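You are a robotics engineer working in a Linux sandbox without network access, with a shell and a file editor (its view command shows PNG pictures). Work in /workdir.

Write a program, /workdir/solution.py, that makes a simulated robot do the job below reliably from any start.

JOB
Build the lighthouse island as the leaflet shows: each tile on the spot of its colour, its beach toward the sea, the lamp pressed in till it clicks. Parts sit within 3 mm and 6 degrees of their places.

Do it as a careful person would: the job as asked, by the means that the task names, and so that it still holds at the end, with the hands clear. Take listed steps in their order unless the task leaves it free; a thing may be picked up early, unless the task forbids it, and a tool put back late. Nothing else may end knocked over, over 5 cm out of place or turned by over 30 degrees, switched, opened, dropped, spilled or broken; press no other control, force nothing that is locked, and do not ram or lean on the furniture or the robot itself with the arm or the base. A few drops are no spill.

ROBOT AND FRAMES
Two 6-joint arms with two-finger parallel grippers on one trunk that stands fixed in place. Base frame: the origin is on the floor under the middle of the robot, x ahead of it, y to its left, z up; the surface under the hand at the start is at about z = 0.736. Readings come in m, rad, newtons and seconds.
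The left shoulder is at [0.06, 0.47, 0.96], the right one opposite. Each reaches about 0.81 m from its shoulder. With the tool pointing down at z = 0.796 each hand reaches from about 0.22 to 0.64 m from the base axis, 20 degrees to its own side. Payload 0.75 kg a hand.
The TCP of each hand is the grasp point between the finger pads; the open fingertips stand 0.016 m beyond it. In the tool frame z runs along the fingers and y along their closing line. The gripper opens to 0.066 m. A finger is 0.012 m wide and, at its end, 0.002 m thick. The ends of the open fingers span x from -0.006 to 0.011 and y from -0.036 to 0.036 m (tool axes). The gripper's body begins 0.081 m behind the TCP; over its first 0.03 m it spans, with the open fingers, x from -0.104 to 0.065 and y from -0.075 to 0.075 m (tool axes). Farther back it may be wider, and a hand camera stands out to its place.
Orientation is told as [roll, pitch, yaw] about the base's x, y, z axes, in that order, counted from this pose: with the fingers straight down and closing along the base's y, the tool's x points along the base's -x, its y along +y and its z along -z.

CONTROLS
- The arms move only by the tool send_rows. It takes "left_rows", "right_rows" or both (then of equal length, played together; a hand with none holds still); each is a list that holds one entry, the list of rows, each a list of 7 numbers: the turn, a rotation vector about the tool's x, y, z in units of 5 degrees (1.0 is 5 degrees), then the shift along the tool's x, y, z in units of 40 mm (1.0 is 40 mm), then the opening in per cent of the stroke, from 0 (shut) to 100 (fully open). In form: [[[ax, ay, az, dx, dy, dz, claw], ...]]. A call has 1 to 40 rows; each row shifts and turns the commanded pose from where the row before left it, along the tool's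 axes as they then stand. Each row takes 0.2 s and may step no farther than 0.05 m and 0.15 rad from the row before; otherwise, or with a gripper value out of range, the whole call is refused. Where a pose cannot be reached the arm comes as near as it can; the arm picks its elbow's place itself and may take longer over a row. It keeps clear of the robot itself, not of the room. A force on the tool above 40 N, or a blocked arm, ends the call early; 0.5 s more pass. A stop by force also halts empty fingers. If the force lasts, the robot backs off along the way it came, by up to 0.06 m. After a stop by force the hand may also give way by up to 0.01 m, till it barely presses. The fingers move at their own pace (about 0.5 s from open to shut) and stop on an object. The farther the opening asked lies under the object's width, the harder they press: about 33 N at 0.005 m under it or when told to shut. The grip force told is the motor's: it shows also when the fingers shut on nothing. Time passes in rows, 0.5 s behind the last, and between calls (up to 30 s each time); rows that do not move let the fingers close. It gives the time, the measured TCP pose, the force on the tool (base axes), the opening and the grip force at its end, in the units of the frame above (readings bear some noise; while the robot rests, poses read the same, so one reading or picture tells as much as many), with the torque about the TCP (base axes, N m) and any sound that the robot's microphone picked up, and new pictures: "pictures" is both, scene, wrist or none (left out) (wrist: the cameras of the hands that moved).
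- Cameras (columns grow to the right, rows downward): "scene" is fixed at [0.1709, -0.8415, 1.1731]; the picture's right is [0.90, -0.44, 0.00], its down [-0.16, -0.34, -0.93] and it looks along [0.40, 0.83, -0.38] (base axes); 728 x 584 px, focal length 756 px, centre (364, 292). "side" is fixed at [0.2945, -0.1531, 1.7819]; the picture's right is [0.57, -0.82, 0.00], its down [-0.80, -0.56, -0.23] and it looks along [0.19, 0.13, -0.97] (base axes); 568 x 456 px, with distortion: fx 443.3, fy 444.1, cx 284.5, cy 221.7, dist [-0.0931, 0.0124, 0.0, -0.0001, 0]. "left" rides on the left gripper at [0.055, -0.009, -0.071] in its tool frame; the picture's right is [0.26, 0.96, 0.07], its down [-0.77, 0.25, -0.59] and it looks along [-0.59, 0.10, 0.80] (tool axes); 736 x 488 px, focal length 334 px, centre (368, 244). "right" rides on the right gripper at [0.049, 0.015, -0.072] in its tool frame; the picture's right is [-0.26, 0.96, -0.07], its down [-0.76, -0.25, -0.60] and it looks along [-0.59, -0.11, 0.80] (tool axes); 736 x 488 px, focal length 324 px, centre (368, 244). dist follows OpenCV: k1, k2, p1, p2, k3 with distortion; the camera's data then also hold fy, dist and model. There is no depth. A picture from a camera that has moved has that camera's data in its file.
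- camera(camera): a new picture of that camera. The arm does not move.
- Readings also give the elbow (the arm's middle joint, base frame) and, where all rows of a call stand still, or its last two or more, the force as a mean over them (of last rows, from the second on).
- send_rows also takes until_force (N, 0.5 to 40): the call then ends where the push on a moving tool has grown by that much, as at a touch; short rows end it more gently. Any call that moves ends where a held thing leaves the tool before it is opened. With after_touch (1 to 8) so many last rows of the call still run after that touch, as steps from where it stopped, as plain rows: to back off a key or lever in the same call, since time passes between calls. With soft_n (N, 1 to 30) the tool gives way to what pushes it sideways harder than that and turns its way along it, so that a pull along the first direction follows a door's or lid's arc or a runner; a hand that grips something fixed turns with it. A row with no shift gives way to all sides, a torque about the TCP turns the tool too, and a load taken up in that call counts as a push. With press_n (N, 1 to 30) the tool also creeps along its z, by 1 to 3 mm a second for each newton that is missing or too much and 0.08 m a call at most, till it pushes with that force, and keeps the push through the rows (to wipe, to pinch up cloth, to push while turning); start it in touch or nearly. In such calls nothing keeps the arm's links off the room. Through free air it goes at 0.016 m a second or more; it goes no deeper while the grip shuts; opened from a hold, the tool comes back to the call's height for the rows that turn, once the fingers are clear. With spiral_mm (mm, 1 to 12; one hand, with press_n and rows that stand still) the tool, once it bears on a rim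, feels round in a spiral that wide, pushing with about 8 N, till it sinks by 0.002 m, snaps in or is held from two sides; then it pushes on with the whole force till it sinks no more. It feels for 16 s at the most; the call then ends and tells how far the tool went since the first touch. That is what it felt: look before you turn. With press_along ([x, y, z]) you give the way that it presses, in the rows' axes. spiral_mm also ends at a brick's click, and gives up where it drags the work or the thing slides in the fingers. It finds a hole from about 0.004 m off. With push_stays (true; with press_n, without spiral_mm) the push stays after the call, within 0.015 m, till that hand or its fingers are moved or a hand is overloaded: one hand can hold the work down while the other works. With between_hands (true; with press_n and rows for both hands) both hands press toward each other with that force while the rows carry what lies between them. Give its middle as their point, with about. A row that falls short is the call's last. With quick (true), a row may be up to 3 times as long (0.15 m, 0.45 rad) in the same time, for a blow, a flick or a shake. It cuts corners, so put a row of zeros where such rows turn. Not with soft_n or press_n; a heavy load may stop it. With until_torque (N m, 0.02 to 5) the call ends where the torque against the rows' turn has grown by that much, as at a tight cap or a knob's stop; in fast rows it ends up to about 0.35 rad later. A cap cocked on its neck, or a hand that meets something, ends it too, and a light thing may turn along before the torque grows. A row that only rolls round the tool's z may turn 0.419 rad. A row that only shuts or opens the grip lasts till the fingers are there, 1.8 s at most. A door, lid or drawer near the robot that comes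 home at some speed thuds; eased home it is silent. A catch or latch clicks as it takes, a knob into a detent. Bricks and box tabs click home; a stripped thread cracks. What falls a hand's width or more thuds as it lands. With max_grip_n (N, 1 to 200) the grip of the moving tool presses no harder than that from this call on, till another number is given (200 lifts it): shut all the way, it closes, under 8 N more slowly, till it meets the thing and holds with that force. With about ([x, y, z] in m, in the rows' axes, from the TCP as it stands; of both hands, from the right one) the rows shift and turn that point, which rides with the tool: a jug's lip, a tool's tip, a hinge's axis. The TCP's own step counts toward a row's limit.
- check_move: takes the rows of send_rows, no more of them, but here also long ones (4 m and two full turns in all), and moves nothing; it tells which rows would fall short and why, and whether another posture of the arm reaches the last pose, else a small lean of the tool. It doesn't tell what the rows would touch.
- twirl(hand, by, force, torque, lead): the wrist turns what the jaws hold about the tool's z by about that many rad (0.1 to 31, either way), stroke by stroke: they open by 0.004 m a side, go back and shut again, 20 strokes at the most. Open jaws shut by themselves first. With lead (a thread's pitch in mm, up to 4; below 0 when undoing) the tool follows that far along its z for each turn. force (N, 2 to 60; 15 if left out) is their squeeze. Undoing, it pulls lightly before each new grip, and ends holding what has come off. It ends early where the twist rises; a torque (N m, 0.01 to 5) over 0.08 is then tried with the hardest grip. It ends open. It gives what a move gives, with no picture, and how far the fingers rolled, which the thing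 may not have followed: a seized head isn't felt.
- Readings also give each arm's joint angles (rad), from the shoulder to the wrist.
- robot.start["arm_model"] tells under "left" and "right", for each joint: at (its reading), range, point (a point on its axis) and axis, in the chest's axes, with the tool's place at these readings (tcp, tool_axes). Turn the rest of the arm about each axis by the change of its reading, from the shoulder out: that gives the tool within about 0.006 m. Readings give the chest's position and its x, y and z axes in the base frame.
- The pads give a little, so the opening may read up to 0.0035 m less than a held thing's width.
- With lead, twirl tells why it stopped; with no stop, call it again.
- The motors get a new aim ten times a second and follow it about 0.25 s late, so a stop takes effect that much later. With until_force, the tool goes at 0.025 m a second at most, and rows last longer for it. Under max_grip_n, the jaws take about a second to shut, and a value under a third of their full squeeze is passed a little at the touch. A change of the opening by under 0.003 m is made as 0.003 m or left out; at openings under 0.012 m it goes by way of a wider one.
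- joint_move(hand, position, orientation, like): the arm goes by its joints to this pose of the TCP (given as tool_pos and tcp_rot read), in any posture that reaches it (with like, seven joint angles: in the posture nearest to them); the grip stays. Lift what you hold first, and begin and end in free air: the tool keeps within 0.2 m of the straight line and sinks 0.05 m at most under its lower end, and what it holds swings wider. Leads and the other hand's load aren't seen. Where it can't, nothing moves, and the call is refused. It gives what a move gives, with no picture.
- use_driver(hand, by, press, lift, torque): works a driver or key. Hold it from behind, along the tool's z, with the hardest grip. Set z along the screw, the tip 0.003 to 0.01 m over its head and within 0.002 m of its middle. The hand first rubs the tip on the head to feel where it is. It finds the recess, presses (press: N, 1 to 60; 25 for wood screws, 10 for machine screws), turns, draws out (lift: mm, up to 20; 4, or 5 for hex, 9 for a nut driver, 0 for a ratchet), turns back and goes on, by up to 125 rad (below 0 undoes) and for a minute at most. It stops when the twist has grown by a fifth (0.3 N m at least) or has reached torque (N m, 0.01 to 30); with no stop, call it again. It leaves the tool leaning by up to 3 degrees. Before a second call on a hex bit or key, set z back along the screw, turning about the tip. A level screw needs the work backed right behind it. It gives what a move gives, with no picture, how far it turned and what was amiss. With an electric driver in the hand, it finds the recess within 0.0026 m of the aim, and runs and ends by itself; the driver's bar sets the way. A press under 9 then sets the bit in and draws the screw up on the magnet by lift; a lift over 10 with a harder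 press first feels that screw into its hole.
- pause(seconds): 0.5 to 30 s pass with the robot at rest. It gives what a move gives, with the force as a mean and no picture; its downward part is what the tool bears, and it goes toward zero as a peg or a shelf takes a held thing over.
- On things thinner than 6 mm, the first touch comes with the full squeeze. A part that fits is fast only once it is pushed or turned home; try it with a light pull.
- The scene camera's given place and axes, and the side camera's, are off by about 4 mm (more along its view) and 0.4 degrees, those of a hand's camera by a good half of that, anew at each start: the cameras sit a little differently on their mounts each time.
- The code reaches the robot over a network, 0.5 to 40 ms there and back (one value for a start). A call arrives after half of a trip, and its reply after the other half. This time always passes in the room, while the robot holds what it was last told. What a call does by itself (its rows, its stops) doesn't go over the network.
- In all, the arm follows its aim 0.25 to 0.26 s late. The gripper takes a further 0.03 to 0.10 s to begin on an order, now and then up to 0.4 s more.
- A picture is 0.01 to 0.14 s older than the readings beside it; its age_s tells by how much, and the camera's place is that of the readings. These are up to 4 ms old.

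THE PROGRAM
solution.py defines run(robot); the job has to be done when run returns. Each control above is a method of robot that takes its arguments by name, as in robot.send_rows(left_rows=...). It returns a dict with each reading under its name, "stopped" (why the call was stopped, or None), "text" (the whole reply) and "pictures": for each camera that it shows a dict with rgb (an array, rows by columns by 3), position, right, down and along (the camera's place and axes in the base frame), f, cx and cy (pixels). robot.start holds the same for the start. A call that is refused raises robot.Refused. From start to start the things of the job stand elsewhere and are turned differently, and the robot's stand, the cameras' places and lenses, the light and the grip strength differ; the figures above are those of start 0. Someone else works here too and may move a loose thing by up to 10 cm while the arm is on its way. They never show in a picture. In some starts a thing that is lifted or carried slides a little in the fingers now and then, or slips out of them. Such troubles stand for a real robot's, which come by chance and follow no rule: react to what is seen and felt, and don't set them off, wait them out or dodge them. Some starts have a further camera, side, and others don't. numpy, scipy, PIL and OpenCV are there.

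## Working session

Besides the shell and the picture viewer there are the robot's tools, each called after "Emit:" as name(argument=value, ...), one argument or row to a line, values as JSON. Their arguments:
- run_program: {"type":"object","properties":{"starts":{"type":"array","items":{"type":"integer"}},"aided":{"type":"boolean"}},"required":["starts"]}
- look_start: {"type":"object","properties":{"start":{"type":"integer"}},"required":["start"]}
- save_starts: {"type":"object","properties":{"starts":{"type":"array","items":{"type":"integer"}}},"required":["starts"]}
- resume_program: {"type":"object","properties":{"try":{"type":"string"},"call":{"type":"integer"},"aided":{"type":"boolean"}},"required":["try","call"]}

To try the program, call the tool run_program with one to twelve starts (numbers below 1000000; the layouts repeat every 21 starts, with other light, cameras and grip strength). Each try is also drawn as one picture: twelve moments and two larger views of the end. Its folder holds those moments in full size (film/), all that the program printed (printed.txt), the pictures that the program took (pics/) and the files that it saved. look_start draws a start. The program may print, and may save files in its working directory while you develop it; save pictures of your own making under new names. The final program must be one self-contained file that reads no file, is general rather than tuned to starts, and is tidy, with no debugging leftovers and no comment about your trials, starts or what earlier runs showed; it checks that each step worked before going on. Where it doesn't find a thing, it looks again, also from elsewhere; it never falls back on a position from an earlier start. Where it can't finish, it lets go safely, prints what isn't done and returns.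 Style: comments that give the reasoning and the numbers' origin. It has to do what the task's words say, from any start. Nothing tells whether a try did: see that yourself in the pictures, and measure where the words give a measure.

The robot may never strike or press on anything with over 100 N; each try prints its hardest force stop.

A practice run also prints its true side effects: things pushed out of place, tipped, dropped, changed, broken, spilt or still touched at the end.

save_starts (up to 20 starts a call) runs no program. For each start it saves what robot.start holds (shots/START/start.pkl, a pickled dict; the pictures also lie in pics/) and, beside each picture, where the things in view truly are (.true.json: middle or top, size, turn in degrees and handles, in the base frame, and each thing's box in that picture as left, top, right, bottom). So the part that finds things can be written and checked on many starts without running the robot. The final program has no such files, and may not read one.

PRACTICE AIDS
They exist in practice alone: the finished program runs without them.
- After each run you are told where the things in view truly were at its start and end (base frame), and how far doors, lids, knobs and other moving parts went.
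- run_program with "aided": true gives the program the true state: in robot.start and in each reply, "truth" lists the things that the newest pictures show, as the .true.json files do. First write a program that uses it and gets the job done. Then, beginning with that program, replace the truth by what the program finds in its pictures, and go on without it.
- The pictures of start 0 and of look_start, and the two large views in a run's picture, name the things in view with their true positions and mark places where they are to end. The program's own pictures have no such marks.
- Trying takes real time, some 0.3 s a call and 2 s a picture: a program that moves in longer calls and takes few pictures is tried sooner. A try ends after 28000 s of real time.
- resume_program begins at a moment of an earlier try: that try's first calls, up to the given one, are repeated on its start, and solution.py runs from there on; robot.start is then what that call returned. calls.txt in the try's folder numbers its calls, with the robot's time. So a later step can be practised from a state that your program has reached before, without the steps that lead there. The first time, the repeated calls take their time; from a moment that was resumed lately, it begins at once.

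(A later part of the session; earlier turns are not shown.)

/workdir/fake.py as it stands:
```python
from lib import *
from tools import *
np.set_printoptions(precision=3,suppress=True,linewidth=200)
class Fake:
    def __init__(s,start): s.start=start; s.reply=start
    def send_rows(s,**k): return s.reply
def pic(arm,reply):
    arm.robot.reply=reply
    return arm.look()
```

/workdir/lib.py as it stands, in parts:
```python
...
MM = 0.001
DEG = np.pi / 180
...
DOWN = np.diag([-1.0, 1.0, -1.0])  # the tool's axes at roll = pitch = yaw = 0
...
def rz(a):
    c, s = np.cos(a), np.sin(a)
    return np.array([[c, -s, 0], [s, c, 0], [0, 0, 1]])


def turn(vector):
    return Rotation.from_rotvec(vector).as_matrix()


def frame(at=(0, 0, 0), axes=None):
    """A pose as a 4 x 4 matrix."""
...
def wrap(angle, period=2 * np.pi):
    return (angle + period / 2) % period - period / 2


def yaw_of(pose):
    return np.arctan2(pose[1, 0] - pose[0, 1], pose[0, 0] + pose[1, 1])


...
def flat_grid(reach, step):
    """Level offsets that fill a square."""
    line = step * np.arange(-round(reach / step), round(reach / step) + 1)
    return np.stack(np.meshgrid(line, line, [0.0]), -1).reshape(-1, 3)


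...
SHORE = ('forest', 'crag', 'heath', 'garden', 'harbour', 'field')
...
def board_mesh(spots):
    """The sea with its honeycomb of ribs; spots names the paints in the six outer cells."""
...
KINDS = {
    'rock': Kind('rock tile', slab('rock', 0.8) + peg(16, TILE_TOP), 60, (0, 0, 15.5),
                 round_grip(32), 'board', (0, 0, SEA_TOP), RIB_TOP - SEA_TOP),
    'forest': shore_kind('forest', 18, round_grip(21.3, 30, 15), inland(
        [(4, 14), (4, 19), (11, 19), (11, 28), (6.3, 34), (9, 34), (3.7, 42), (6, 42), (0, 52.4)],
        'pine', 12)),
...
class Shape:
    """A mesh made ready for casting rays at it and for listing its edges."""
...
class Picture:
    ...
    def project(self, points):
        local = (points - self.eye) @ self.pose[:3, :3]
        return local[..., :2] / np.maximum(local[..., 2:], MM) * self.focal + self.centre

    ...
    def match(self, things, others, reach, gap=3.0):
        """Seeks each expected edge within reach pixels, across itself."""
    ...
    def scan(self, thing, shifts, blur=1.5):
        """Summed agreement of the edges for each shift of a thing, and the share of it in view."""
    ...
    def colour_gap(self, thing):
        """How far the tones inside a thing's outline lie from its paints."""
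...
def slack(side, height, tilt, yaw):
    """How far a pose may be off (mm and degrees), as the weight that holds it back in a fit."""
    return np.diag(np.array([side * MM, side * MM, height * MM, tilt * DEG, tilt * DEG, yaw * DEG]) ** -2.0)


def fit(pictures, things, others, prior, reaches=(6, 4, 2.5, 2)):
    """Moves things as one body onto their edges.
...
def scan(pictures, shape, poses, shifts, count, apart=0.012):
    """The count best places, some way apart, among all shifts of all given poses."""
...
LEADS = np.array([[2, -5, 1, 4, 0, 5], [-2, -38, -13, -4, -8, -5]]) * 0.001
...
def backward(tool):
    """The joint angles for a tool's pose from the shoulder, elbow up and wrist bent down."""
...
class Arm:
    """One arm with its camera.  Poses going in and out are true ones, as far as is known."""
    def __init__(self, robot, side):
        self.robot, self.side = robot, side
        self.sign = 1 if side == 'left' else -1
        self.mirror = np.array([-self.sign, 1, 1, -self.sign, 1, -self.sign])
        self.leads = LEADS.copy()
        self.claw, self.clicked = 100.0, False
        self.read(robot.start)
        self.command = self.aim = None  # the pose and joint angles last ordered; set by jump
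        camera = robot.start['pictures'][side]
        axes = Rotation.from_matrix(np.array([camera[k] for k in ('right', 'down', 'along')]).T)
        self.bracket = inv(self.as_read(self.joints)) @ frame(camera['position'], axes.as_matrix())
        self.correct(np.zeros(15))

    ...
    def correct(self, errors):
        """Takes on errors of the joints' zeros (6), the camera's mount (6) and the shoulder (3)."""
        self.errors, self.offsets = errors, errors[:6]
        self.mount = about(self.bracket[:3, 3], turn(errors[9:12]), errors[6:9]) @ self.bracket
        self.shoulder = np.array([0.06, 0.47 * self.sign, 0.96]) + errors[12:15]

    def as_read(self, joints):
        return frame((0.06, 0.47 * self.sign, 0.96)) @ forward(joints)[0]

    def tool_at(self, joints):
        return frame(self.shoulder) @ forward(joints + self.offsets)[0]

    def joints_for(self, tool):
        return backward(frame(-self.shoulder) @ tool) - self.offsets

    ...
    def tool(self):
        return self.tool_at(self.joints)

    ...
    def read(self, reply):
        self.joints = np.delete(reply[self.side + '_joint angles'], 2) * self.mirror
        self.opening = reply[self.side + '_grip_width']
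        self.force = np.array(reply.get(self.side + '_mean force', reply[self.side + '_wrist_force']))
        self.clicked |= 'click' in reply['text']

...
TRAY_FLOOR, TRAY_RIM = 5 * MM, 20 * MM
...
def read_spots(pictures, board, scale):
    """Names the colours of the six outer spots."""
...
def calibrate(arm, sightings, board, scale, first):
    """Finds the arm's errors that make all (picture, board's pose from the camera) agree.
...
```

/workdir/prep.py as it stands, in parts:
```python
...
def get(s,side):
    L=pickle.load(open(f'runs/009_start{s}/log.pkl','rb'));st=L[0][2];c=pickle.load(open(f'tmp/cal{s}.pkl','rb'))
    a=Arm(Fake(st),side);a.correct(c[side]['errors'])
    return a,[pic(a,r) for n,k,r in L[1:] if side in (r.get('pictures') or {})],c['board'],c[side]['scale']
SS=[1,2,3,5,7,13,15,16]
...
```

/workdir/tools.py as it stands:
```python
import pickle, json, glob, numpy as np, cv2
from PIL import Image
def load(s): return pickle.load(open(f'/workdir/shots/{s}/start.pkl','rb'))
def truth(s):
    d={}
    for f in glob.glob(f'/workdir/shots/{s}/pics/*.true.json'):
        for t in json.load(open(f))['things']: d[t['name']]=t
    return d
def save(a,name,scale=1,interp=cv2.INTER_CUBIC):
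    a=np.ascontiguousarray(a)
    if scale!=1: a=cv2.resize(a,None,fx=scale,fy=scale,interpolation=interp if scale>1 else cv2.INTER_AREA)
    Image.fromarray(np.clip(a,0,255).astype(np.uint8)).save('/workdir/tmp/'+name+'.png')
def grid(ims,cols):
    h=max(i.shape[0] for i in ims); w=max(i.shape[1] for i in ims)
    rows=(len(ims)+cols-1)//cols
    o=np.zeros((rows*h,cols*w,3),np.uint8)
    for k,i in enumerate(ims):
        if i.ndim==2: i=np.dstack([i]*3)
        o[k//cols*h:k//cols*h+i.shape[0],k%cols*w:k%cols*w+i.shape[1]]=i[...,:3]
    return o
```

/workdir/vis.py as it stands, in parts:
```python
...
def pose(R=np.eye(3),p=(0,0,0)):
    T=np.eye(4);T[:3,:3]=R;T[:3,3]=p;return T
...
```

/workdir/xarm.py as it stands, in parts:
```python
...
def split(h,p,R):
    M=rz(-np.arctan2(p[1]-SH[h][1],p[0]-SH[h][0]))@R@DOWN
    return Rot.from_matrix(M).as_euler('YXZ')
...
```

View /workdir/tmp/a.png

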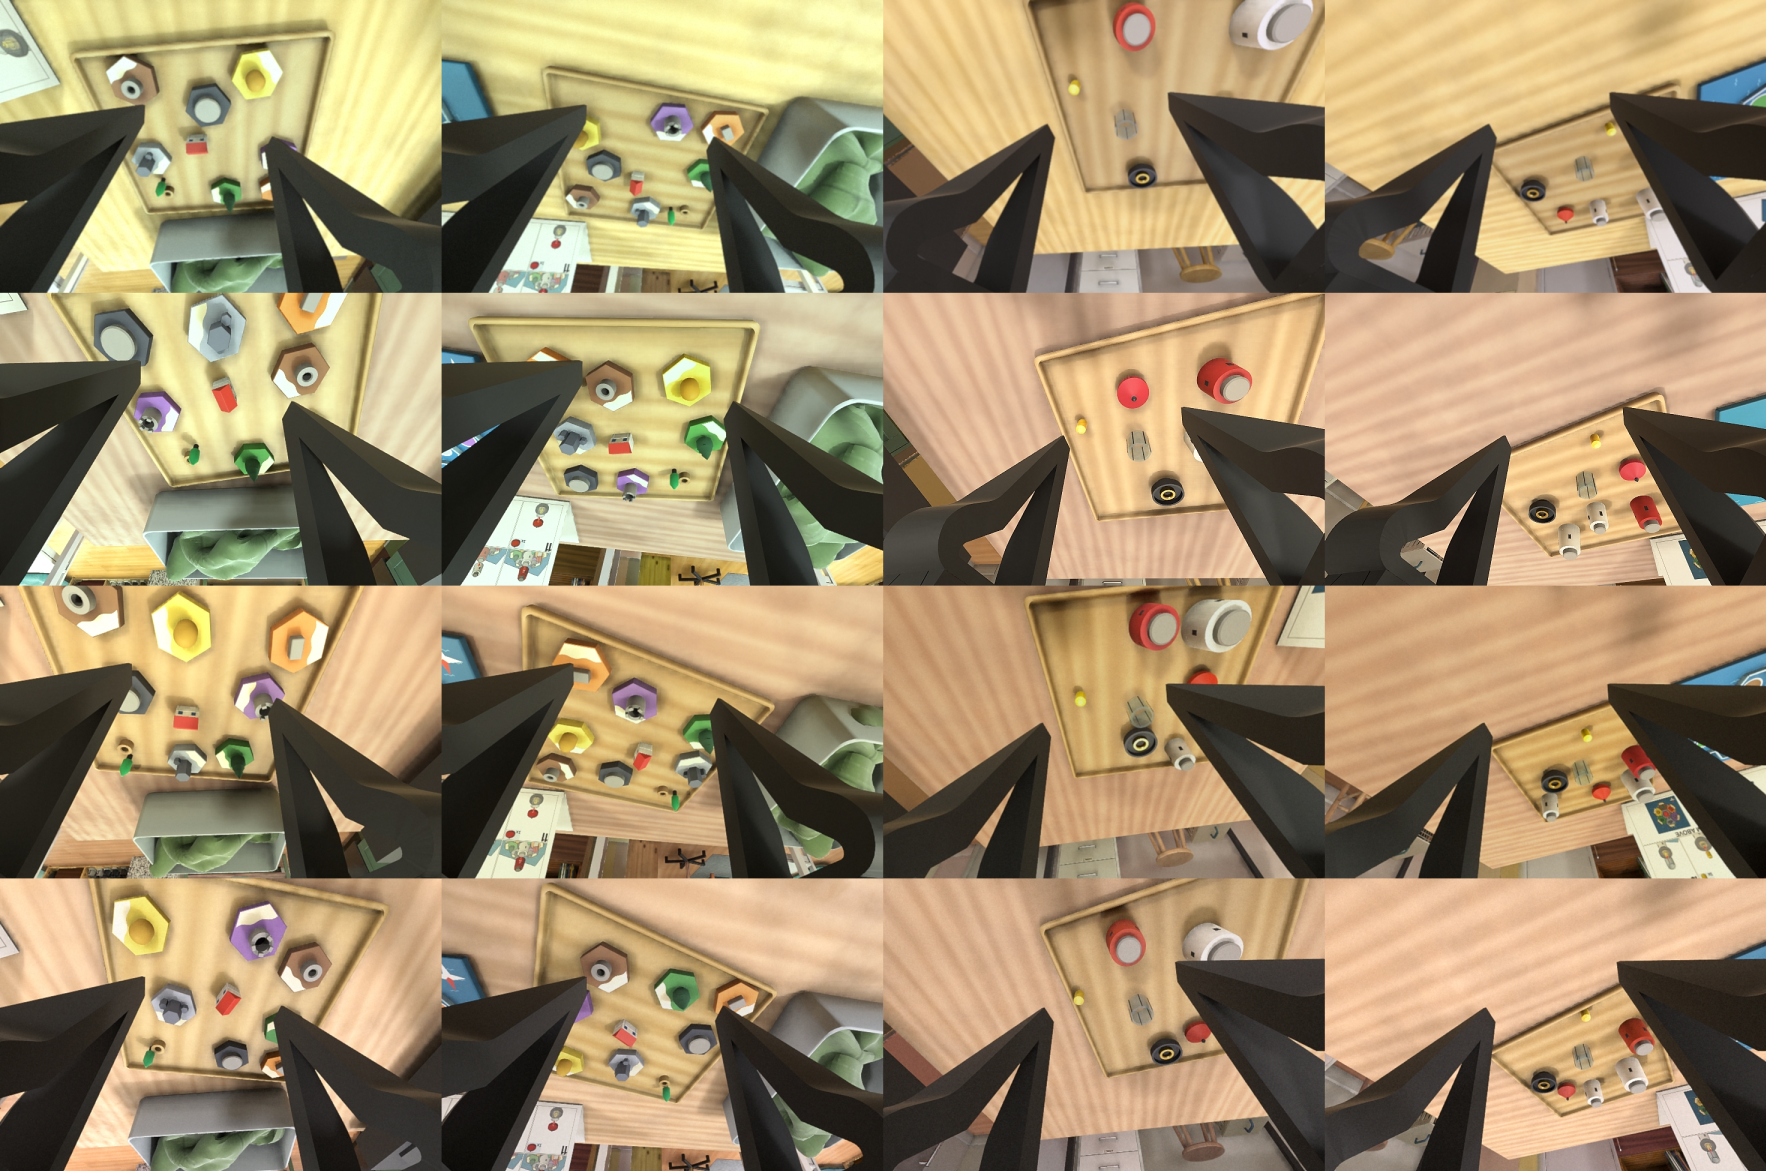

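```bash
cd /workdir && export OMP_NUM_THREADS=1 && cat >> fake.py <<'E'
def overlay(p,things,others=(),z=2,box=None,reach=2.5):
    im=cv2.resize(p.rgb,None,fx=z,fy=z,interpolation=cv2.INTER_CUBIC).copy()
    for i,t in enumerate(things):
        m=p.match([t],[x for j,x in enumerate(things) if j!=i]+list(others),reach)
        for q,o,w in zip(p.project(m.points),m.offsets,m.weights):
            c=(0,255,0) if w>0.4 and abs(o)<1 else (255,0,255)
            cv2.circle(im,(int(round((q[0]+.5)*z-.5)),int(round((q[1]+.5)*z-.5))),1,c,-1)
    return im
NAMES={'model cottage':'cottage','harbour beacon':'beacon','tower gallery':'gallery','tower roof':'roof','sea board':'board'}
def short(n): return NAMES.get(n,n.split()[0])
E
python - <<'E'
from prep import *
a,P,b,sc=get(5,'right');c=pickle.load(open('tmp/cal5.pkl','rb'))
sh=Shape(board_mesh(['white']*6))
p=P[3];T=p.pose@c['right']['seen'][3]
print(fit([p],[(sh,T)],[],slack(20,20,5,5),(2,))[1])
sh2=Shape(board_mesh(read_spots(P[:7],b,sc)),sc)
m,q=fit([p],[(sh2,b)],[],slack(20,20,5,5));print(q)
save(grid([overlay(p,[(sh,T)]),overlay(p,[(sh2,m@b)])],1),'a',0.7)
E
```

```text
0.78451836
0.327651
```

View /workdir/tmp/a.png

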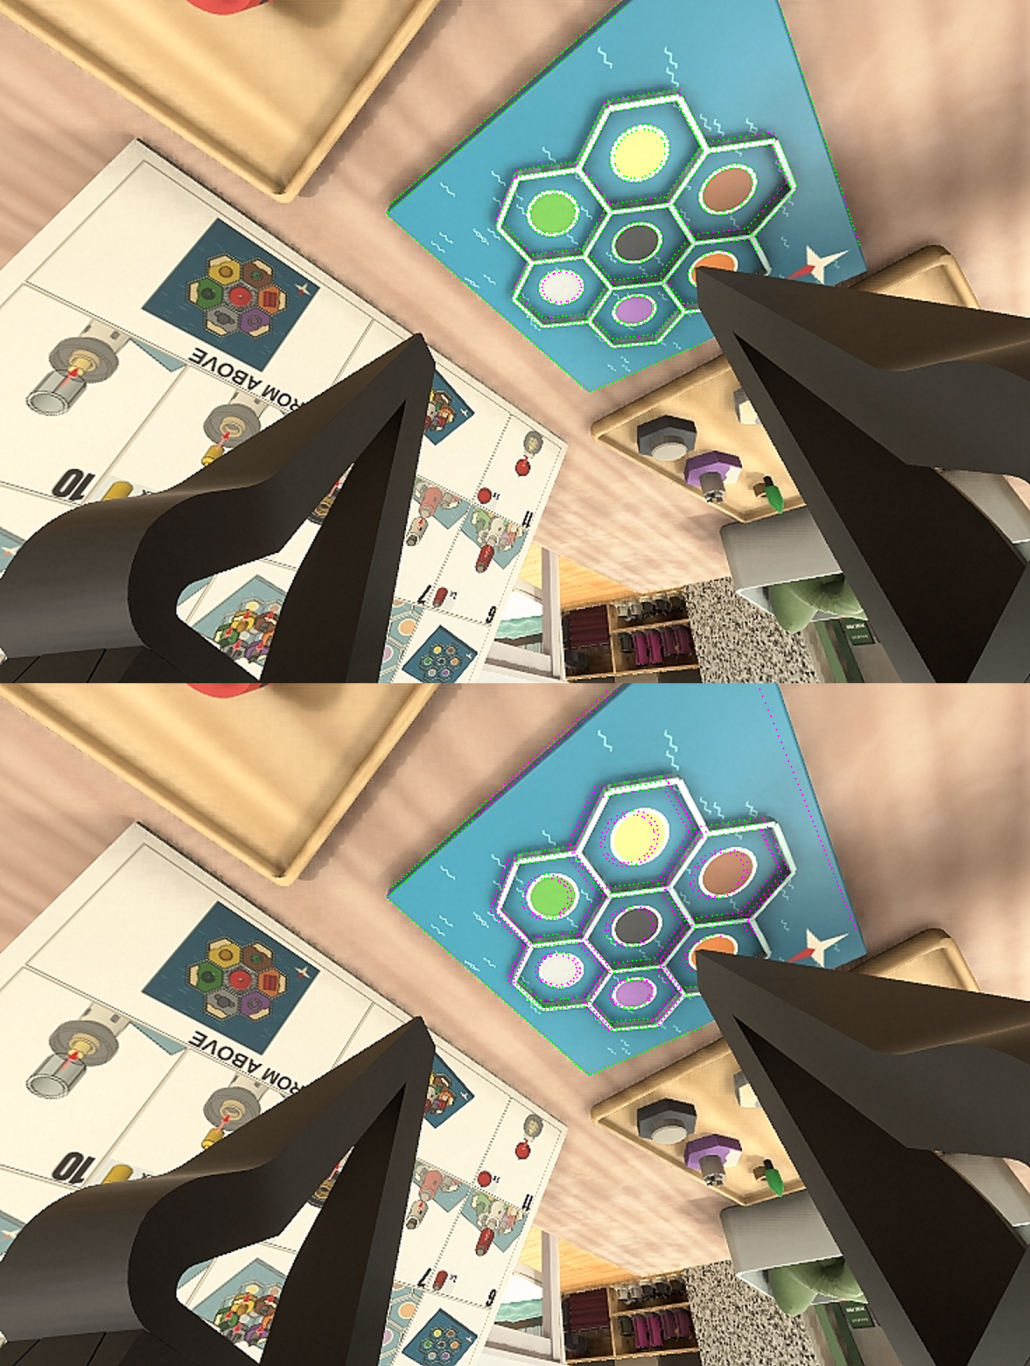

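```bash
cd /workdir && export OMP_NUM_THREADS=1 && python - <<'E'
from prep import *
L=pickle.load(open('runs/009_start5/log.pkl','rb'))
for n,k,r in L[3:17]:
    print(r['time'],len(k['right_rows'][0]),np.array(r['right_joint angles']),np.array(r['right_tool_pos']),r['right_wrist_force'],[p.get('age_s') for p in r['pictures'].values()],[t['centre'] for t in r.get('truth',[]) if t['name']=='sea board'])
a,P,b,sc=get(5,'right');c=pickle.load(open('tmp/cal5.pkl','rb'))
for p,T in zip(P,c['right']['seen']):
    T=T.copy();T[:3,3]*=sc
    E=inv(a.tool_at(p.joints))@b@inv(T)@inv(a.mount)
    print(E[:3,3]*1e3,Rotation.from_matrix(E[:3,:3]).as_rotvec()*1e3)
E
```

```text
6.6 15 [ 0.843  0.384  0.     1.239 -0.103  1.421  0.855] [ 0.399 -0.12   1.002] [-6.2, -7.6, -3.4] [] [[0.557, -0.021, 0.743]]
7.3 1 [ 0.843  0.386  0.     1.239 -0.105  1.424  0.855] [ 0.399 -0.12   1.002] [-6.3, -8.0, -3.0] [0.033] [[0.557, -0.021, 0.743]]
12.4 18 [ 0.321  0.517  0.     1.709  0.937  0.661 -1.581] [ 0.521 -0.212  0.855] [0.0, 0.9, 1.7] [] [[0.557, -0.021, 0.743]]
13.1 1 [ 0.321  0.517  0.     1.709  0.937  0.661 -1.581] [ 0.521 -0.212  0.855] [0.7, 0.3, 2.3] [0.049] [[0.557, -0.021, 0.743]]
16.1 8 [ 0.497  0.653  0.     1.164  0.253  1.073 -0.806] [ 0.541 -0.159  0.9  ] [-11.1, -5.9, -0.3] [] [[0.557, -0.021, 0.743]]
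16.8 1 [ 0.497  0.653  0.     1.164  0.253  1.073 -0.806] [ 0.541 -0.159  0.9  ] [-10.6, -6.6, -0.4] [0.036] [[0.557, -0.021, 0.743]]
19.4 6 [ 0.574  0.911  0.     0.609  0.105  1.484 -0.637] [ 0.553 -0.126  0.915] [-14.4, -8.9, -2.2] [] [[0.557, -0.021, 0.743]]
20.1 1 [ 0.574  0.911  0.     0.609  0.105  1.484 -0.637] [ 0.553 -0.126  0.915] [-13.0, -9.2, -3.2] [0.031] [[0.557, -0.021, 0.743]]
23.8 11 [ 0.653  0.386  0.     1.759  0.047  0.476 -0.072] [ 0.47  -0.151  0.879] [8.0, 5.3, -2.4] [] [[0.557, -0.021, 0.743]]
24.5 1 [ 0.653  0.386  0.     1.759  0.047  0.476 -0.072] [ 0.47  -0.151  0.879] [7.9, 5.5, -1.8] [0.039] [[0.557, -0.021, 0.743]]
29.2 16 [ 0.934  0.918  0.     0.675 -0.337  1.456  1.319] [ 0.466 -0.032  0.9  ] [-9.8, -14.2, -2.4] [] [[0.557, -0.021, 0.743]]
29.9 1 [ 0.934  0.918  0.     0.675 -0.337  1.456  1.319] [ 0.466 -0.032  0.9  ] [-8.1, -13.4, -1.1] [0.04] [[0.557, -0.021, 0.743]]
33.6 11 [ 1.012  0.473  0.     1.799 -0.991  0.607  1.616] [ 0.408 -0.094  0.853] [4.7, 8.1, -3.3] [] [[0.557, -0.021, 0.743]]
34.4 1 [ 1.012  0.473  0.     1.799 -0.991  0.607  1.616] [ 0.408 -0.094  0.853] [4.2, 8.0, -3.1] [0.024] [[0.557, -0.021, 0.743]]
[-2.032 -0.968 -0.457] [-6.457  4.365  0.52 ]
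[-0.317  1.141  0.784] [ 3.044 -0.117 -0.054]
[1.203 1.175 0.808] [-0.255 -6.878  0.443]
[ 4.096 -8.686 -0.419] [ 3.99  -9.13  12.323]
[ 0.102 -0.43  -0.47 ] [-4.992 -1.806  3.272]
[-0.629 -1.268  0.322] [-4.45   6.69   1.641]
[-0.993 -1.752 -0.342] [-4.797  7.942  3.234]
```

```bash
cd /workdir && export OMP_NUM_THREADS=1 && python - <<'E'
from prep import *
L=pickle.load(open('runs/009_start5/log.pkl','rb'))
a,P,b,sc=get(5,'right');c=pickle.load(open('tmp/cal5.pkl','rb'))
R=[r for n,k,r in L[1:] if 'right' in (r.get('pictures') or {})]
for p,r in zip(P[:7],R):
    print(((a.as_read(p.joints)@a.bracket)[:3,3]-r['pictures']['right']['position'])*1e3,r['chest position'],r['pictures']['right']['f'])
S=list(zip(P,c['right']['seen']))
for drop in (3,None):
    b2,s2=calibrate(a,[x for i,x in enumerate(S) if i!=drop],b,sc,True)
    print(a.errors*1e3,b2[:3,3],s2)
    for p,T in S:
        T=T.copy();T[:3,3]*=s2
        E=inv(a.tool_at(p.joints))@b2@inv(T)@inv(a.mount)
        print(E[:3,3]*1e3,Rotation.from_matrix(E[:3,:3]).as_rotvec()*1e3)
E
```

```text
[ 0.454 -0.174 -0.251] [-0.0001, -0.0, 0.9599] 326.2
[ 0.105 -0.301 -0.109] [-0.0001, -0.0, 0.9599] 326.2
[0.033 0.568 0.327] [-0.0001, -0.0, 0.9599] 326.2
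[ 0.132 -0.089  0.041] [-0.0001, -0.0, 0.9599] 326.2
[0.461 0.475 0.614] [-0.0001, -0.0, 0.9599] 326.2
[ 0.114 -0.534  0.585] [-0.0001, -0.0, 0.9599] 326.2
[0.197 0.463 0.459] [-0.0001, -0.0, 0.9599] 326.2
[  1.421   7.459 -13.812  17.819 -59.307 -63.256   3.119  -1.789  -2.935  -3.827   0.867   1.234   0.      0.      0.   ] [ 0.571 -0.018  0.733] 0.9901431262610308
[-1.645 -0.962 -0.801] [-5.518  3.623  0.929]
[-0.473  0.965  0.975] [ 4.217  2.074 -2.208]
[1.262 0.39  0.458] [ 1.586 -4.345 -0.361]
[ 4.136 -9.813 -1.131] [ 5.876 -6.693 12.626]
[ 0.165 -0.633 -0.491] [-3.235 -0.797  1.54 ]
[-0.717 -0.835 -0.403] [-3.93   5.595  2.202]
[-1.325 -1.588 -0.282] [-3.732  7.354  1.904]
[ 37.043   3.517 -10.851  15.588 -58.834 -67.085   4.213  -2.537  -2.959  -4.598   2.189   2.96   -0.     -0.      0.   ] [ 0.553 -0.001  0.733] 0.9913174380449978
[-2.034 -0.981 -0.459] [-6.458  4.357  0.487]
[-0.32   1.131  0.793] [ 3.017 -0.111 -0.07 ]
[1.182 1.16  0.816] [-0.274 -6.88   0.418]
[ 4.062 -8.708 -0.415] [ 3.976 -9.132 12.296]
[ 0.102 -0.437 -0.466] [-5.013 -1.809  3.242]
[-0.634 -1.265  0.32 ] [-4.458  6.677  1.604]
[-0.984 -1.763 -0.343] [-4.826  7.945  3.195]
```

```bash
cd /workdir && export OMP_NUM_THREADS=1 && python - <<'E'
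s=open('src/40_arm.py').read()
s=s.replace("""        self.joints = np.delete(reply[self.side + '_joint angles'], 2) * self.mirror
""","""        # The tool's place is told more finely than the joints' angles, so these come from it.
        axes = Rotation.from_euler('xyz', reply[self.side + '_tcp_rot']).as_matrix() @ DOWN
        self.joints = backward(frame(reply[self.side + '_tool_pos'] - self.root, axes))
""")
s=s.replace("""        self.leads = LEADS.copy()
""","""        self.root = np.array([0.06, 0.47 * self.sign, 0.96])  # the shoulder, as told
        self.leads = LEADS.copy()
""")
s=s.replace("np.array([0.06, 0.47 * self.sign, 0.96]) + errors[12:15]","self.root + errors[12:15]")
s=s.replace("frame((0.06, 0.47 * self.sign, 0.96)) @","frame(self.root) @")
open('src/40_arm.py','w').write(s)
E
cat src/[1-5]*.py > lib.py; python - <<'E'
from prep import *
for s in SS:
    L=pickle.load(open(f'runs/009_start{s}/log.pkl','rb'))
    for side in ('left','right'):
        a=Arm(Fake(L[0][2]),side);D=[]
        for n,k,r in L:
            a.read(r);D.append(a.joints-np.delete(r[side+'_joint angles'],2)*a.mirror)
        print(s,side,np.mean(D,0)*1e3,np.abs(D).max(0)*1e3,L[0][2]['chest position'],L[-1][2]['chest axes'][0])
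E
python prep.py
```

```text
1 left [ 0.581  0.356 -0.174  0.057 -0.039 -0.348] [1.928 1.954 4.293 2.222 2.227 2.703] [0.0003, -0.0001, 0.9601] [1.0, 0.0, 0.0]
1 right [ 0.234  0.014  0.108 -0.003 -0.168  1.411] [1.537 1.744 2.819 3.199 2.61  3.252] [0.0003, -0.0001, 0.9601] [1.0, 0.0, 0.0]
2 left [-0.355 -0.339  0.282  0.512 -0.014 -1.284] [2.38  1.367 2.233 4.282 2.779 5.897] [0.0001, 0.0001, 0.9598] [1.0, 0.0, 0.0]
2 right [-0.041 -0.006  0.502  0.105 -0.816  1.103] [1.386 2.673 3.276 3.124 4.385 3.863] [0.0001, 0.0001, 0.9598] [1.0, 0.0, 0.0]
3 left [-0.293 -0.427  1.156  0.38  -1.089 -0.847] [1.139 1.399 2.64  4.057 2.816 2.64 ] [-0.0001, 0.0002, 0.9599] [1.0, 0.0, 0.0]
3 right [ 0.572 -0.377  0.608 -0.112 -0.846  0.892] [1.29  1.972 2.842 2.32  2.199 3.901] [-0.0001, 0.0002, 0.9599] [1.0, 0.0, 0.0]
5 left [-0.125 -0.121  0.856  0.107 -0.12  -1.063] [1.881 1.65  6.421 2.087 4.279 3.277] [-0.0001, -0.0, 0.9599] [1.0, 0.0, 0.0]
5 right [ 0.442  0.185  0.397  0.223 -0.588  1.094] [1.46  1.546 2.536 3.439 2.732 4.523] [-0.0001, -0.0, 0.9599] [1.0, 0.0, 0.0]
7 left [ 0.281 -0.309  0.53  -0.562 -1.084  0.134] [1.261 1.597 2.71  1.359 3.562 2.67 ] [-0.0001, 0.0001, 0.9599] [1.0, 0.0, 0.0]
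7 right [ 0.44   0.119  0.31  -0.316 -0.946  2.07 ] [1.682 1.268 1.509 1.754 1.953 3.307] [-0.0001, 0.0001, 0.9599] [1.0, 0.0, 0.0]
13 left [ 0.071 -0.24   0.431  0.296 -0.363 -0.676] [1.605 1.671 3.081 4.135 3.434 4.012] [-0.0002, -0.0001, 0.9602] [1.0, 0.0, 0.0]
13 right [ 0.178  0.402 -0.193 -0.341  0.055  0.918] [0.945 1.95  3.023 1.752 2.789 2.103] [-0.0002, -0.0001, 0.9602] [1.0, 0.0, 0.0]
15 left [ 0.181 -0.301  0.843 -0.235 -1.323 -0.748] [1.838 1.659 4.894 2.291 3.568 4.412] [-0.0, 0.0, 0.9602] [1.0, 0.0, 0.0]
15 right [-0.434 -0.139  0.154 -0.717 -0.054  0.685] [1.535 1.927 3.908 2.196 3.238 3.548] [-0.0, 0.0, 0.9602] [1.0, 0.0, 0.0]
16 left [ 0.137  0.013  0.58  -0.18  -0.479 -1.135] [1.506 2.082 4.625 4.698 3.374 4.492] [0.0, 0.0001, 0.9599] [1.0, 0.0, 0.0]
16 right [ 0.066 -0.459  0.241  0.043 -0.864  0.711] [1.367 2.436 2.514 3.157 2.384 3.439] [0.0, 0.0001, 0.9599] [1.0, 0.0, 0.0]
2 right [0.242 0.345 0.176 0.352 0.425 0.322 0.353] [ 0.526 -0.041  0.766]
1 right [0.349 0.42  0.401 0.379 0.28  0.365 0.331] [ 0.584 -0.032  0.737]
2 left [0.227 0.721 0.345 0.509 1.084 0.804 0.342] [ 0.54  -0.036  0.743]
1 left [0.455 0.446 0.359 0.283 0.319 0.388 0.872] [ 0.586 -0.03   0.741]
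3 right [0.219 0.415 0.339 0.27  0.294 0.318 0.538] [ 0.567 -0.002  0.725]
5 right [ 0.928  1.128  1.489 10.334  1.102  1.065  0.888] [ 0.565 -0.056  0.715]
3 left [0.574 0.613 1.059 0.501 0.546 0.352 0.418] [0.538 0.012 0.731]
5 left [0.176 0.111 0.284 0.208 0.226 0.297 0.22 ] [ 0.565 -0.011  0.732]
7 right [0.343 0.7   0.39  0.372 0.582 0.851 0.499] [ 0.509 -0.065  0.751]
13 right [0.472 0.618 0.369 0.298 0.313 0.354 0.668] [ 0.526 -0.008  0.753]
7 left [0.186 0.248 0.318 0.234 0.153 0.23  0.294] [ 0.503 -0.04   0.739]
13 left [0.375 0.334 0.383 0.307 0.222 0.164 0.394] [ 0.558 -0.031  0.737]
15 right [0.175 0.27  0.132 0.195 0.211 0.195 0.267] [ 0.475 -0.025  0.74 ]
16 right [0.194 0.293 0.317 0.338 0.942 0.289 0.477] [ 0.558 -0.093  0.741]
15 left [0.596 0.428 0.335 0.282 0.657 0.594 0.285] [ 0.489 -0.028  0.732]
16 left [0.555 0.442 0.204 0.322 0.212 0.232 0.162] [ 0.562 -0.091  0.748]
```

```bash
cd /workdir && export OMP_NUM_THREADS=1 && python - <<'E'
from prep import *
for s in (1,5):
    L=pickle.load(open(f'runs/009_start{s}/log.pkl','rb'))
    for side in ('left','right'):
        a=Arm(Fake(L[0][2]),side);D=[]
        for n,k,r in L:
            if side in (r.get('pictures') or {}):
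                b=Arm(Fake(r),side).bracket;E=b@inv(a.bracket);D.append(np.r_[E[:3,3],Rotation.from_matrix(E[:3,:3]).as_rotvec()]*1e3)
        print(s,side,np.mean(D,0),np.std(D,0))
print({k:v for k,v in L[0][2]['pictures']['left'].items() if k!='rgb'})
L=pickle.load(open(f'runs/008_start0/log.pkl','rb'))
a=Arm(Fake(L[0][2]),'left');q0=a.joints;p0=a.tool[:3,3]
np.set_printoptions(precision=1)
cmd=None
for i,(n,k,r) in enumerate(L):
    if n=='joint_move' and k['hand']=='left': cmd=frame(k['position'],Rotation.from_euler('xyz',k['orientation']).as_matrix()@DOWN);c0=a.joints_for(cmd)
    if n=='send_rows' and 'left_rows' in k:
        for row in k['left_rows'][0]: cmd=cmd@frame(np.array(row[3:6])*.04,turn(np.array(row[:3])*5*DEG))
        a.read(r);c=a.joints_for(cmd)
        if 60<i<105: print(i,'dcmd',(c-c0)*1e3,'dq',(a.joints-q0)*1e3,'lead',(c-a.joints)*1e3,'dp',(a.tool[:3,3]-p0)@rz(a.joints[0])*1e3)
        q0=a.joints;c0=c;p0=a.tool[:3,3]
E
```

```text
1 left [ 0.272 -0.003  0.101  1.152 -1.174 -0.176] [0.171 0.127 0.142 0.92  0.759 0.599]
1 right [ 0.024 -0.07  -0.071 -0.044 -0.509 -0.576] [0.13  0.132 0.157 0.766 0.795 0.772]
5 left [-0.053  0.033  0.273  1.863  0.723 -0.211] [0.157 0.124 0.163 0.962 0.482 0.563]
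5 right [ 0.035 -0.361  0.203  0.25  -0.766  0.333] [0.129 0.182 0.171 0.628 0.558 0.424]
{'position': array([0.271, 0.152, 1.143]), 'right': array([-0.253,  0.967, -0.016]), 'down': array([0.755, 0.207, 0.622]), 'along': array([ 0.605,  0.145, -0.783]), 'f': 348.6, 'cx': 368.0, 'cy': 244.0, 'age_s': 0.033}
61 dcmd [ 8.9 -0.   0.  -0.  -0.   0. ] dq [ 4.7 -1.1  3.2  3.2 -2.8  2.8] lead [  1.9 -45.1  -0.8   0.7   0.6  -0.1] dp [-0.3  3.  -0.3]
62 dcmd [-6.4 -0.   0.   0.  -0.  -0. ] dq [-0.  -0.3  0.2 -0.5  0.1  2.3] lead [ -4.5 -44.8  -1.    1.1   0.5  -2.3] dp [-0.1 -0.1  0.1]
63 dcmd [-1.9  0.  -0.  -0.   0.   0. ] dq [-2.7  0.6 -1.   0.7  0.4 -3. ] lead [ -3.7 -45.3   0.    0.5   0.1   0.7] dp [ 0.2 -1.3  0. ]
64 dcmd [-0.  46.6 -0.   0.   0.  -0. ] dq [-1.3  6.2  1.1  1.8  1.   2.1] lead [-2.4 -4.9 -1.1 -1.3 -1.  -1.4] dp [-1.4 -0.4 -3.7]
65 dcmd [ 157.3  -19.2  -40.3 -201.3   88.5 1104. ] dq [ 155.5  -18.1  -46.9 -199.8   93.4 1103. ] lead [-0.7 -6.   5.5 -2.8 -5.9 -0.4] dp [ 7.2 49.2 24.4]
66 dcmd [ -5.7  28.2   9.4   0.  -36.2  -5.2] dq [ -2.6  28.9   9.5   0.1 -36.7  -0.8] lead [-3.8 -6.7  5.5 -2.9 -5.4 -4.8] dp [  0.9  -0.5 -17.3]
67 dcmd [-0.7  0.  -0.  -0.   7.8 -0. ] dq [-2.   0.3  2.3 -0.2  1.3 -1.5] lead [-2.4 -7.   3.2 -2.7  1.  -3.3] dp [-1.1 -1.2 -0.9]
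68 dcmd [ 0.   8.3 -0.   0.   0.   0. ] dq [-0.1 11.5 -0.4  1.2  5.9 -1.5] lead [ -2.2 -10.1   3.6  -3.9  -4.8  -1.8] dp [-2.5 -0.  -6.2]
69 dcmd [-204.3 -121.7  144.9  159.3  -86.1 -876.6] dq [-203.1 -128.6  148.8  153.7  -87.8 -870.6] lead [-3.5 -3.2 -0.3  1.7 -3.2 -7.9] dp [-14.3 -82.4  22.1]
70 dcmd [ -0.5  31.    6.6   0.  -36.9  -1.8] dq [ -0.   35.2   3.9  -3.  -30.3   1.1] lead [ -4.   -7.4   2.5   4.7  -9.8 -10.7] dp [  0.6  -0.2 -18.1]
71 dcmd [-0.8 -0.   0.  -0.  -3.8  0. ] dq [-2.1 -0.2  0.2  2.1 -9.  -2.7] lead [-2.7 -7.2  2.3  2.6 -4.7 -8. ] dp [ 1.7 -0.7  0.4]
72 dcmd [-0.   0.  -0.   0.   7.2 -0. ] dq [-0.2  0.4  1.6  1.3  5.2 -1.6] lead [-2.5 -7.6  0.7  1.2 -2.7 -6.4] dp [-1.6  0.  -0.9]
73 dcmd [ 0.  -0.   0.  -0.  -9.8  0. ] dq [ 0.4  0.6 -1.1  2.7 -4.8 -7.8] lead [-2.9 -8.2  1.8 -1.4 -7.7  1.4] dp [1.2 0.7 0.2]
74 dcmd [0.  8.3 0.  0.  0.  0. ] dq [-0.2  7.3  2.1 -1.7 -2.5  0.8] lead [-2.7 -7.2 -0.3  0.3 -5.2  0.6] dp [-1.2 -0.4 -4.3]
75 dcmd [  21.8  -63.7   35.7 -197.2  107.  1154.6] dq [  20.6  -63.1   25.1 -197.6  114.5 1158. ] lead [ -1.4  -7.7  10.4   0.7 -12.7  -2.8] dp [-21.  -22.2  25.3]
76 dcmd [ -4.8  30.5  10.1  -3.7 -39.8   6.4] dq [ -2.9  30.   13.8   1.2 -41.7  -1.5] lead [ -3.3  -7.2   6.7  -4.2 -10.8   5.1] dp [  0.  -0. -18.]
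77 dcmd [-0.7  0.   0.   0.  -1.8  0. ] dq [0. 0. 0. 0. 0. 0.] lead [ -4.   -7.2   6.7  -4.2 -12.5   5.1] dp [0. 0. 0.]
78 dcmd [-0.7  0.   0.   0.  -1.8 -0. ] dq [0. 0. 0. 0. 0. 0.] lead [ -4.7  -7.2   6.7  -4.2 -14.3   5.1] dp [0. 0. 0.]
79 dcmd [-0.7  0.  -0.   0.  -1.8 -0. ] dq [ -2.1   1.7   4.5  -1.5 -13.2   2.2] lead [-3.4 -8.9  2.1 -2.7 -2.8  2.9] dp [ 0.8 -0.8 -1.8]
80 dcmd [ 0.  -0.   0.  -0.   9.9  0. ] dq [-0.5  0.3 -1.5  1.3  7.4 -1.7] lead [-2.8 -9.2  3.6 -4.  -0.4  4.6] dp [-1.  -0.3  0.1]
81 dcmd [ 6.   0.   0.   0.   1.3 -0. ] dq [ 4.7 -0.4  0.7 -7.6  2.   9.4] lead [-1.6 -8.8  2.9  3.6 -1.1 -4.8] dp [-0.2  1.1  0.2]
82 dcmd [-1.9  0.   0.   0.  -0.   0. ] dq [0. 0. 0. 0. 0. 0.] lead [-3.4 -8.8  2.9  3.6 -1.1 -4.8] dp [0. 0. 0.]
83 dcmd [-0.9  0.  -0.  -0.   0.   0. ] dq [-0.2 -0.2  0.3 -0.  -0.2 -0.1] lead [-4.1 -8.6  2.6  3.6 -1.  -4.7] dp [-0.1 -0.1  0. ]
84 dcmd [-0.9  0.   0.  -0.  -0.   0. ] dq [0. 0. 0. 0. 0. 0.] lead [-5.  -8.6  2.6  3.6 -1.  -4.7] dp [0. 0. 0.]
85 dcmd [-0.9 -0.  -0.   0.   0.   0. ] dq [0. 0. 0. 0. 0. 0.] lead [-5.9 -8.6  2.6  3.6 -1.  -4.7] dp [0. 0. 0.]
86 dcmd [-0.9 -0.   0.  -0.   0.   0. ] dq [0. 0. 0. 0. 0. 0.] lead [-6.8 -8.6  2.6  3.6 -1.  -4.7] dp [0. 0. 0.]
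87 dcmd [-0.9  0.  -0.   0.  -0.  -0. ] dq [-0.3  0.1 -0.2  0.1  0.  -0.3] lead [-7.4 -8.7  2.8  3.6 -1.  -4.3] dp [ 0.  -0.1  0. ]
88 dcmd [ 0. 10. -0.  0.  0. -0.] dq [-1.2  6.   3.1 -0.6 -0.7  3.7] lead [-6.1 -4.7 -0.3  4.1 -0.3 -8.1] dp [-1.7 -0.7 -3.8]
89 dcmd [  40.5    9.2  -97.   122.    -5.5 -778.2] dq [  33.9   11.1 -101.1  131.3   -3.  -789.9] lead [ 0.6 -6.7  3.9 -5.1 -2.9  3.6] dp [33.1 37.1 20.8]
90 dcmd [ -3.8  29.4   7.9  -1.6 -35.8   2.7] dq [  0.5  26.8  13.1  -5.5 -40.5   6.3] lead [-3.7 -4.1 -1.4 -1.3  1.8  0.1] dp [  0.6   0.1 -16.4]
91 dcmd [-0.8  0.   0.   0.  -0.  -0. ] dq [0. 0. 0. 0. 0. 0.] lead [-4.5 -4.1 -1.4 -1.3  1.8  0.1] dp [0. 0. 0.]
92 dcmd [-0.8  0.   0.  -0.   0.   0. ] dq [0. 0. 0. 0. 0. 0.] lead [-5.4 -4.1 -1.4 -1.3  1.8  0.1] dp [0. 0. 0.]
93 dcmd [-0.8  0.   0.   0.   0.   0. ] dq [-1.4  0.7  1.   0.2 -1.8 -1.3] lead [-4.9 -4.8 -2.4 -1.4  3.6  1.3] dp [-0.1 -0.7 -0.6]
94 dcmd [ 0.   8.2 -0.   0.   0.  -0. ] dq [-0.8  9.1 -1.4  0.1  1.6  2.3] lead [-4.1 -5.7 -1.  -1.5  2.  -0.9] dp [-1.  -0.4 -4.4]
95 dcmd [ 91.9 -57.8  28.5  14.4  21.5 -72.6] dq [ 90.  -56.3  23.   13.7  28.9 -70.6] lead [-2.3 -7.2  4.5 -0.9 -5.4 -2.9] dp [-2.9 48.6 20.9]
96 dcmd [ -3.1  29.3   8.2   5.4 -38.5  -5.8] dq [ -0.2  28.4   8.4  -0.8 -39.1   1.1] lead [-5.2 -6.3  4.4  5.3 -4.7 -9.8] dp [  1.6   0.4 -15.7]
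97 dcmd [-1.4 -0.   0.   0.   0.   0. ] dq [-0.5  1.5 -1.6  0.6  2.  -1.1] lead [-6.1 -7.8  5.9  4.7 -6.6 -8.8] dp [-0.  -0.2 -0.4]
98 dcmd [-1.4 -0.   0.  -0.   0.   0. ] dq [0. 0. 0. 0. 0. 0.] lead [-7.5 -7.8  5.9  4.7 -6.6 -8.8] dp [0. 0. 0.]
99 dcmd [-1.4 -0.   0.  -0.  -0.  -0. ] dq [-2.3  0.3  1.3 -0.3 -1.6  1. ] lead [-6.6 -8.1  4.6  5.  -5.1 -9.8] dp [-0.2 -1.2 -0.5]
100 dcmd [ 0.  11.4  0.   0.  -0.   0. ] dq [-1.4 10.6  0.8  1.  -3.6 -1.5] lead [-5.2 -7.3  3.8  4.1 -1.5 -8.3] dp [-0.9 -0.5 -5.6]
101 dcmd [ -18.6  104.8 -273.8   85.7  157.4 -449.7] dq [ -20.4  105.1 -275.5   87.2  162.1 -452.6] lead [-3.5 -7.6  5.5  2.5 -6.2 -5.3] dp [43.6  2.  21.8]
102 dcmd [ -0.5  25.6  10.4  -0.  -36.9  -2.2] dq [  0.4  26.6  11.2  -1.6 -35.9   2.2] lead [-4.4 -8.6  4.6  4.2 -7.2 -9.8] dp [  0.6   0.1 -17.1]
103 dcmd [-0.7  0.  -0.   0.  -2.5  0. ] dq [ 0.2  3.9  0.6 -0.2 -4.5  0.4] lead [ -5.3 -12.4   4.    4.3  -5.2 -10.2] dp [ 0.2  0.1 -2.2]
104 dcmd [ -0.7 -37.7   0.   -0.    5.7   0. ] dq [-0.7 -2.1  3.4  0.6  8.2 -1.7] lead [ -5.3 -48.1   0.6   3.7  -7.7  -8.5] dp [-2.4 -0.3 -0.2]
```

```bash
cd /workdir && export OMP_NUM_THREADS=1 && cat > det.py <<'E'
from prep import *
import time,sys
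LEFT=['rock',*SHORE,'beacon','cottage'];RIGHT=[k for k in KINDS if k not in LEFT]
def tmap(s,b):
    t=truth(s);tb=t['sea board'];d=wrap(yaw_of(b)-tb['yaw']*DEG,np.pi)
    return {short(k):(b[:3,3]+rz(d)@(np.array(v['centre'])-tb['centre']),v['yaw']*DEG+d) for k,v in t.items()}
def candidates(pictures,shape,period,centre,reach):
    yaws=np.arange(0,{0:1,360:60}.get(period,period),15)*DEG
    for pose in scan(pictures,shape,[frame(centre,rz(y)) for y in yaws],flat_grid(reach,3*MM),4):
        if period==360:
            pose=scan(pictures,shape,[pose@frame(axes=rz(a)) for a in np.arange(6)*60*DEG],flat_grid(6*MM,1.5*MM),1)[0]
        motion,q=fit(pictures,[(shape,pose)],[],slack(5,1,0.3,10),(5,3,2))
        pose=motion@pose
        g=np.hstack([p.colour_gap((shape,pose)) for p in pictures])
        yield q,np.mean(g) if len(g) else 1,pose
def one(s):
    o=''
    for side,names in (('left',LEFT),('right',RIGHT)):
        a,P,b,sc=get(s,side);P=P[7:];T=tmap(s,b);t0=time.time()
        for n in names:
            k=KINDS[n];sh=Shape(k.mesh,sc)
            C=list(candidates(P,sh,k.period,np.array([0.52,b[1,3]+0.3*a.sign,b[2,3]+TRAY_FLOOR]),0.2))
            o+='%2d %-8s'%(s,n)
            for q,g,pose in C:
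                ok=n in T and norm((pose[:3,3]-T[n][0])[:2])<0.01
                o+=' | %s%.2f %.2f'%('*' if ok else ' ',q,g)
                if ok and k.period: o+=' y%.0f'%(wrap(yaw_of(pose)-T[n][1],k.period*DEG)/DEG)
            o+='\n'
        o+='time %.1f\n'%(time.time()-t0)
    return o
if __name__=='__main__':
    from multiprocessing import Pool
    for o in Pool(2).map(one,[int(x) for x in sys.argv[1:]]): print(o,end='')
E
time python det.py 3 13
```

```text
 3 rock     | *0.63 0.12 y-0 |  0.19 0.28 |  0.12 0.54 |  0.11 0.34
 3 forest   | *0.49 0.30 y-0 |  0.26 0.67 |  0.28 0.84 |  0.08 0.88
 3 crag     |  0.29 0.50 | *0.66 0.12 y-0 |  0.21 0.25 |  0.36 0.25
 3 heath    | *0.63 0.26 y-1 |  0.25 0.46 |  0.16 0.51 |  0.20 0.56
 3 garden   | *0.49 0.36 y-0 |  0.40 0.52 |  0.10 0.85 |  0.15 0.84
 3 harbour  | *0.66 0.25 y-1 |  0.39 0.24 |  0.18 0.56 |  0.30 0.54
 3 field    |  0.29 0.50 | *0.44 0.41 y-1 |  0.30 0.95 |  0.27 0.79
 3 beacon   | *0.75 0.70 |  0.27 1.25 |  0.12 1.03 |  0.13 1.31
 3 cottage  | *0.65 0.43 y-0 |  0.30 0.60 |  0.05 0.94 |  0.20 1.16
time 16.5
 3 wide     | *0.57 0.13 |  0.16 0.24 |  0.06 0.53 |  0.12 0.48
 3 red      | *0.61 0.31 |  0.15 0.58 |  0.15 0.93 |  0.09 1.12
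 3 slim     | *0.57 0.15 |  0.14 0.16 |  0.06 0.28 |  0.13 0.21
 3 gallery  | *0.66 0.26 |  0.11 0.91 |  0.13 0.74 |  0.11 0.74
 3 lamp     |  0.35 0.65 |  0.11 0.83 |  0.14 1.03 |  0.14 1.02
 3 lantern  | *0.41 0.29 y0 |  0.17 0.27 |  0.10 0.87 |  0.17 0.30
 3 roof     | *0.73 0.35 |  0.19 0.63 |  0.12 0.48 |  0.12 1.30
time 6.2
13 rock     | *0.66 0.21 y0 |  0.25 0.36 |  0.11 0.55 |  0.07 0.52
13 forest   | *0.60 0.35 y-1 |  0.21 0.70 |  0.20 0.91 |  0.13 0.95
13 crag     |  0.39 0.32 |  0.33 0.49 | *0.57 0.17 y-0 |  0.19 0.33
13 heath    | *0.66 0.28 y-0 |  0.19 0.44 |  0.14 0.77 |  0.13 0.52
13 garden   | *0.53 0.23 y-0 |  0.14 0.44 |  0.25 0.80 |  0.16 0.61
13 harbour  | *0.32 0.23 y24 |  0.39 0.43 |  0.28 0.65 |  0.29 0.44
13 field    |  0.38 0.79 | *0.52 0.28 y1 |  0.36 0.47 | *0.22 0.41 y-153
13 beacon   | *0.75 0.71 |  0.10 1.62 |  0.21 1.11 |  0.25 0.98
13 cottage  | *0.61 0.30 y-1 |  0.06 0.68 |  0.05 0.98 |  0.08 0.71
time 16.5
13 wide     | *0.56 0.24 |  0.15 0.35 |  0.18 0.54 |  0.12 0.88
13 red      | *0.64 0.27 |  0.10 1.12 |  0.08 1.30 |  0.13 0.92
13 slim     | *0.59 0.22 |  0.15 0.57 |  0.13 0.43 |  0.15 0.23
13 gallery  | *0.70 0.30 |  0.08 1.04 |  0.11 0.71 |  0.14 0.70
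13 lamp     |  0.43 0.50 |  0.00 1.29 |  0.17 0.90 |  0.00 1.20
13 lantern  | *0.52 0.40 y-0 |  0.24 0.30 |  0.42 0.41 |  0.19 0.53
13 roof     | *0.69 0.38 |  0.17 0.45 |  0.12 0.55 |  0.10 0.65
time 6.1
real	0m23.222s
user	0m42.524s
sys	0m3.022s
```

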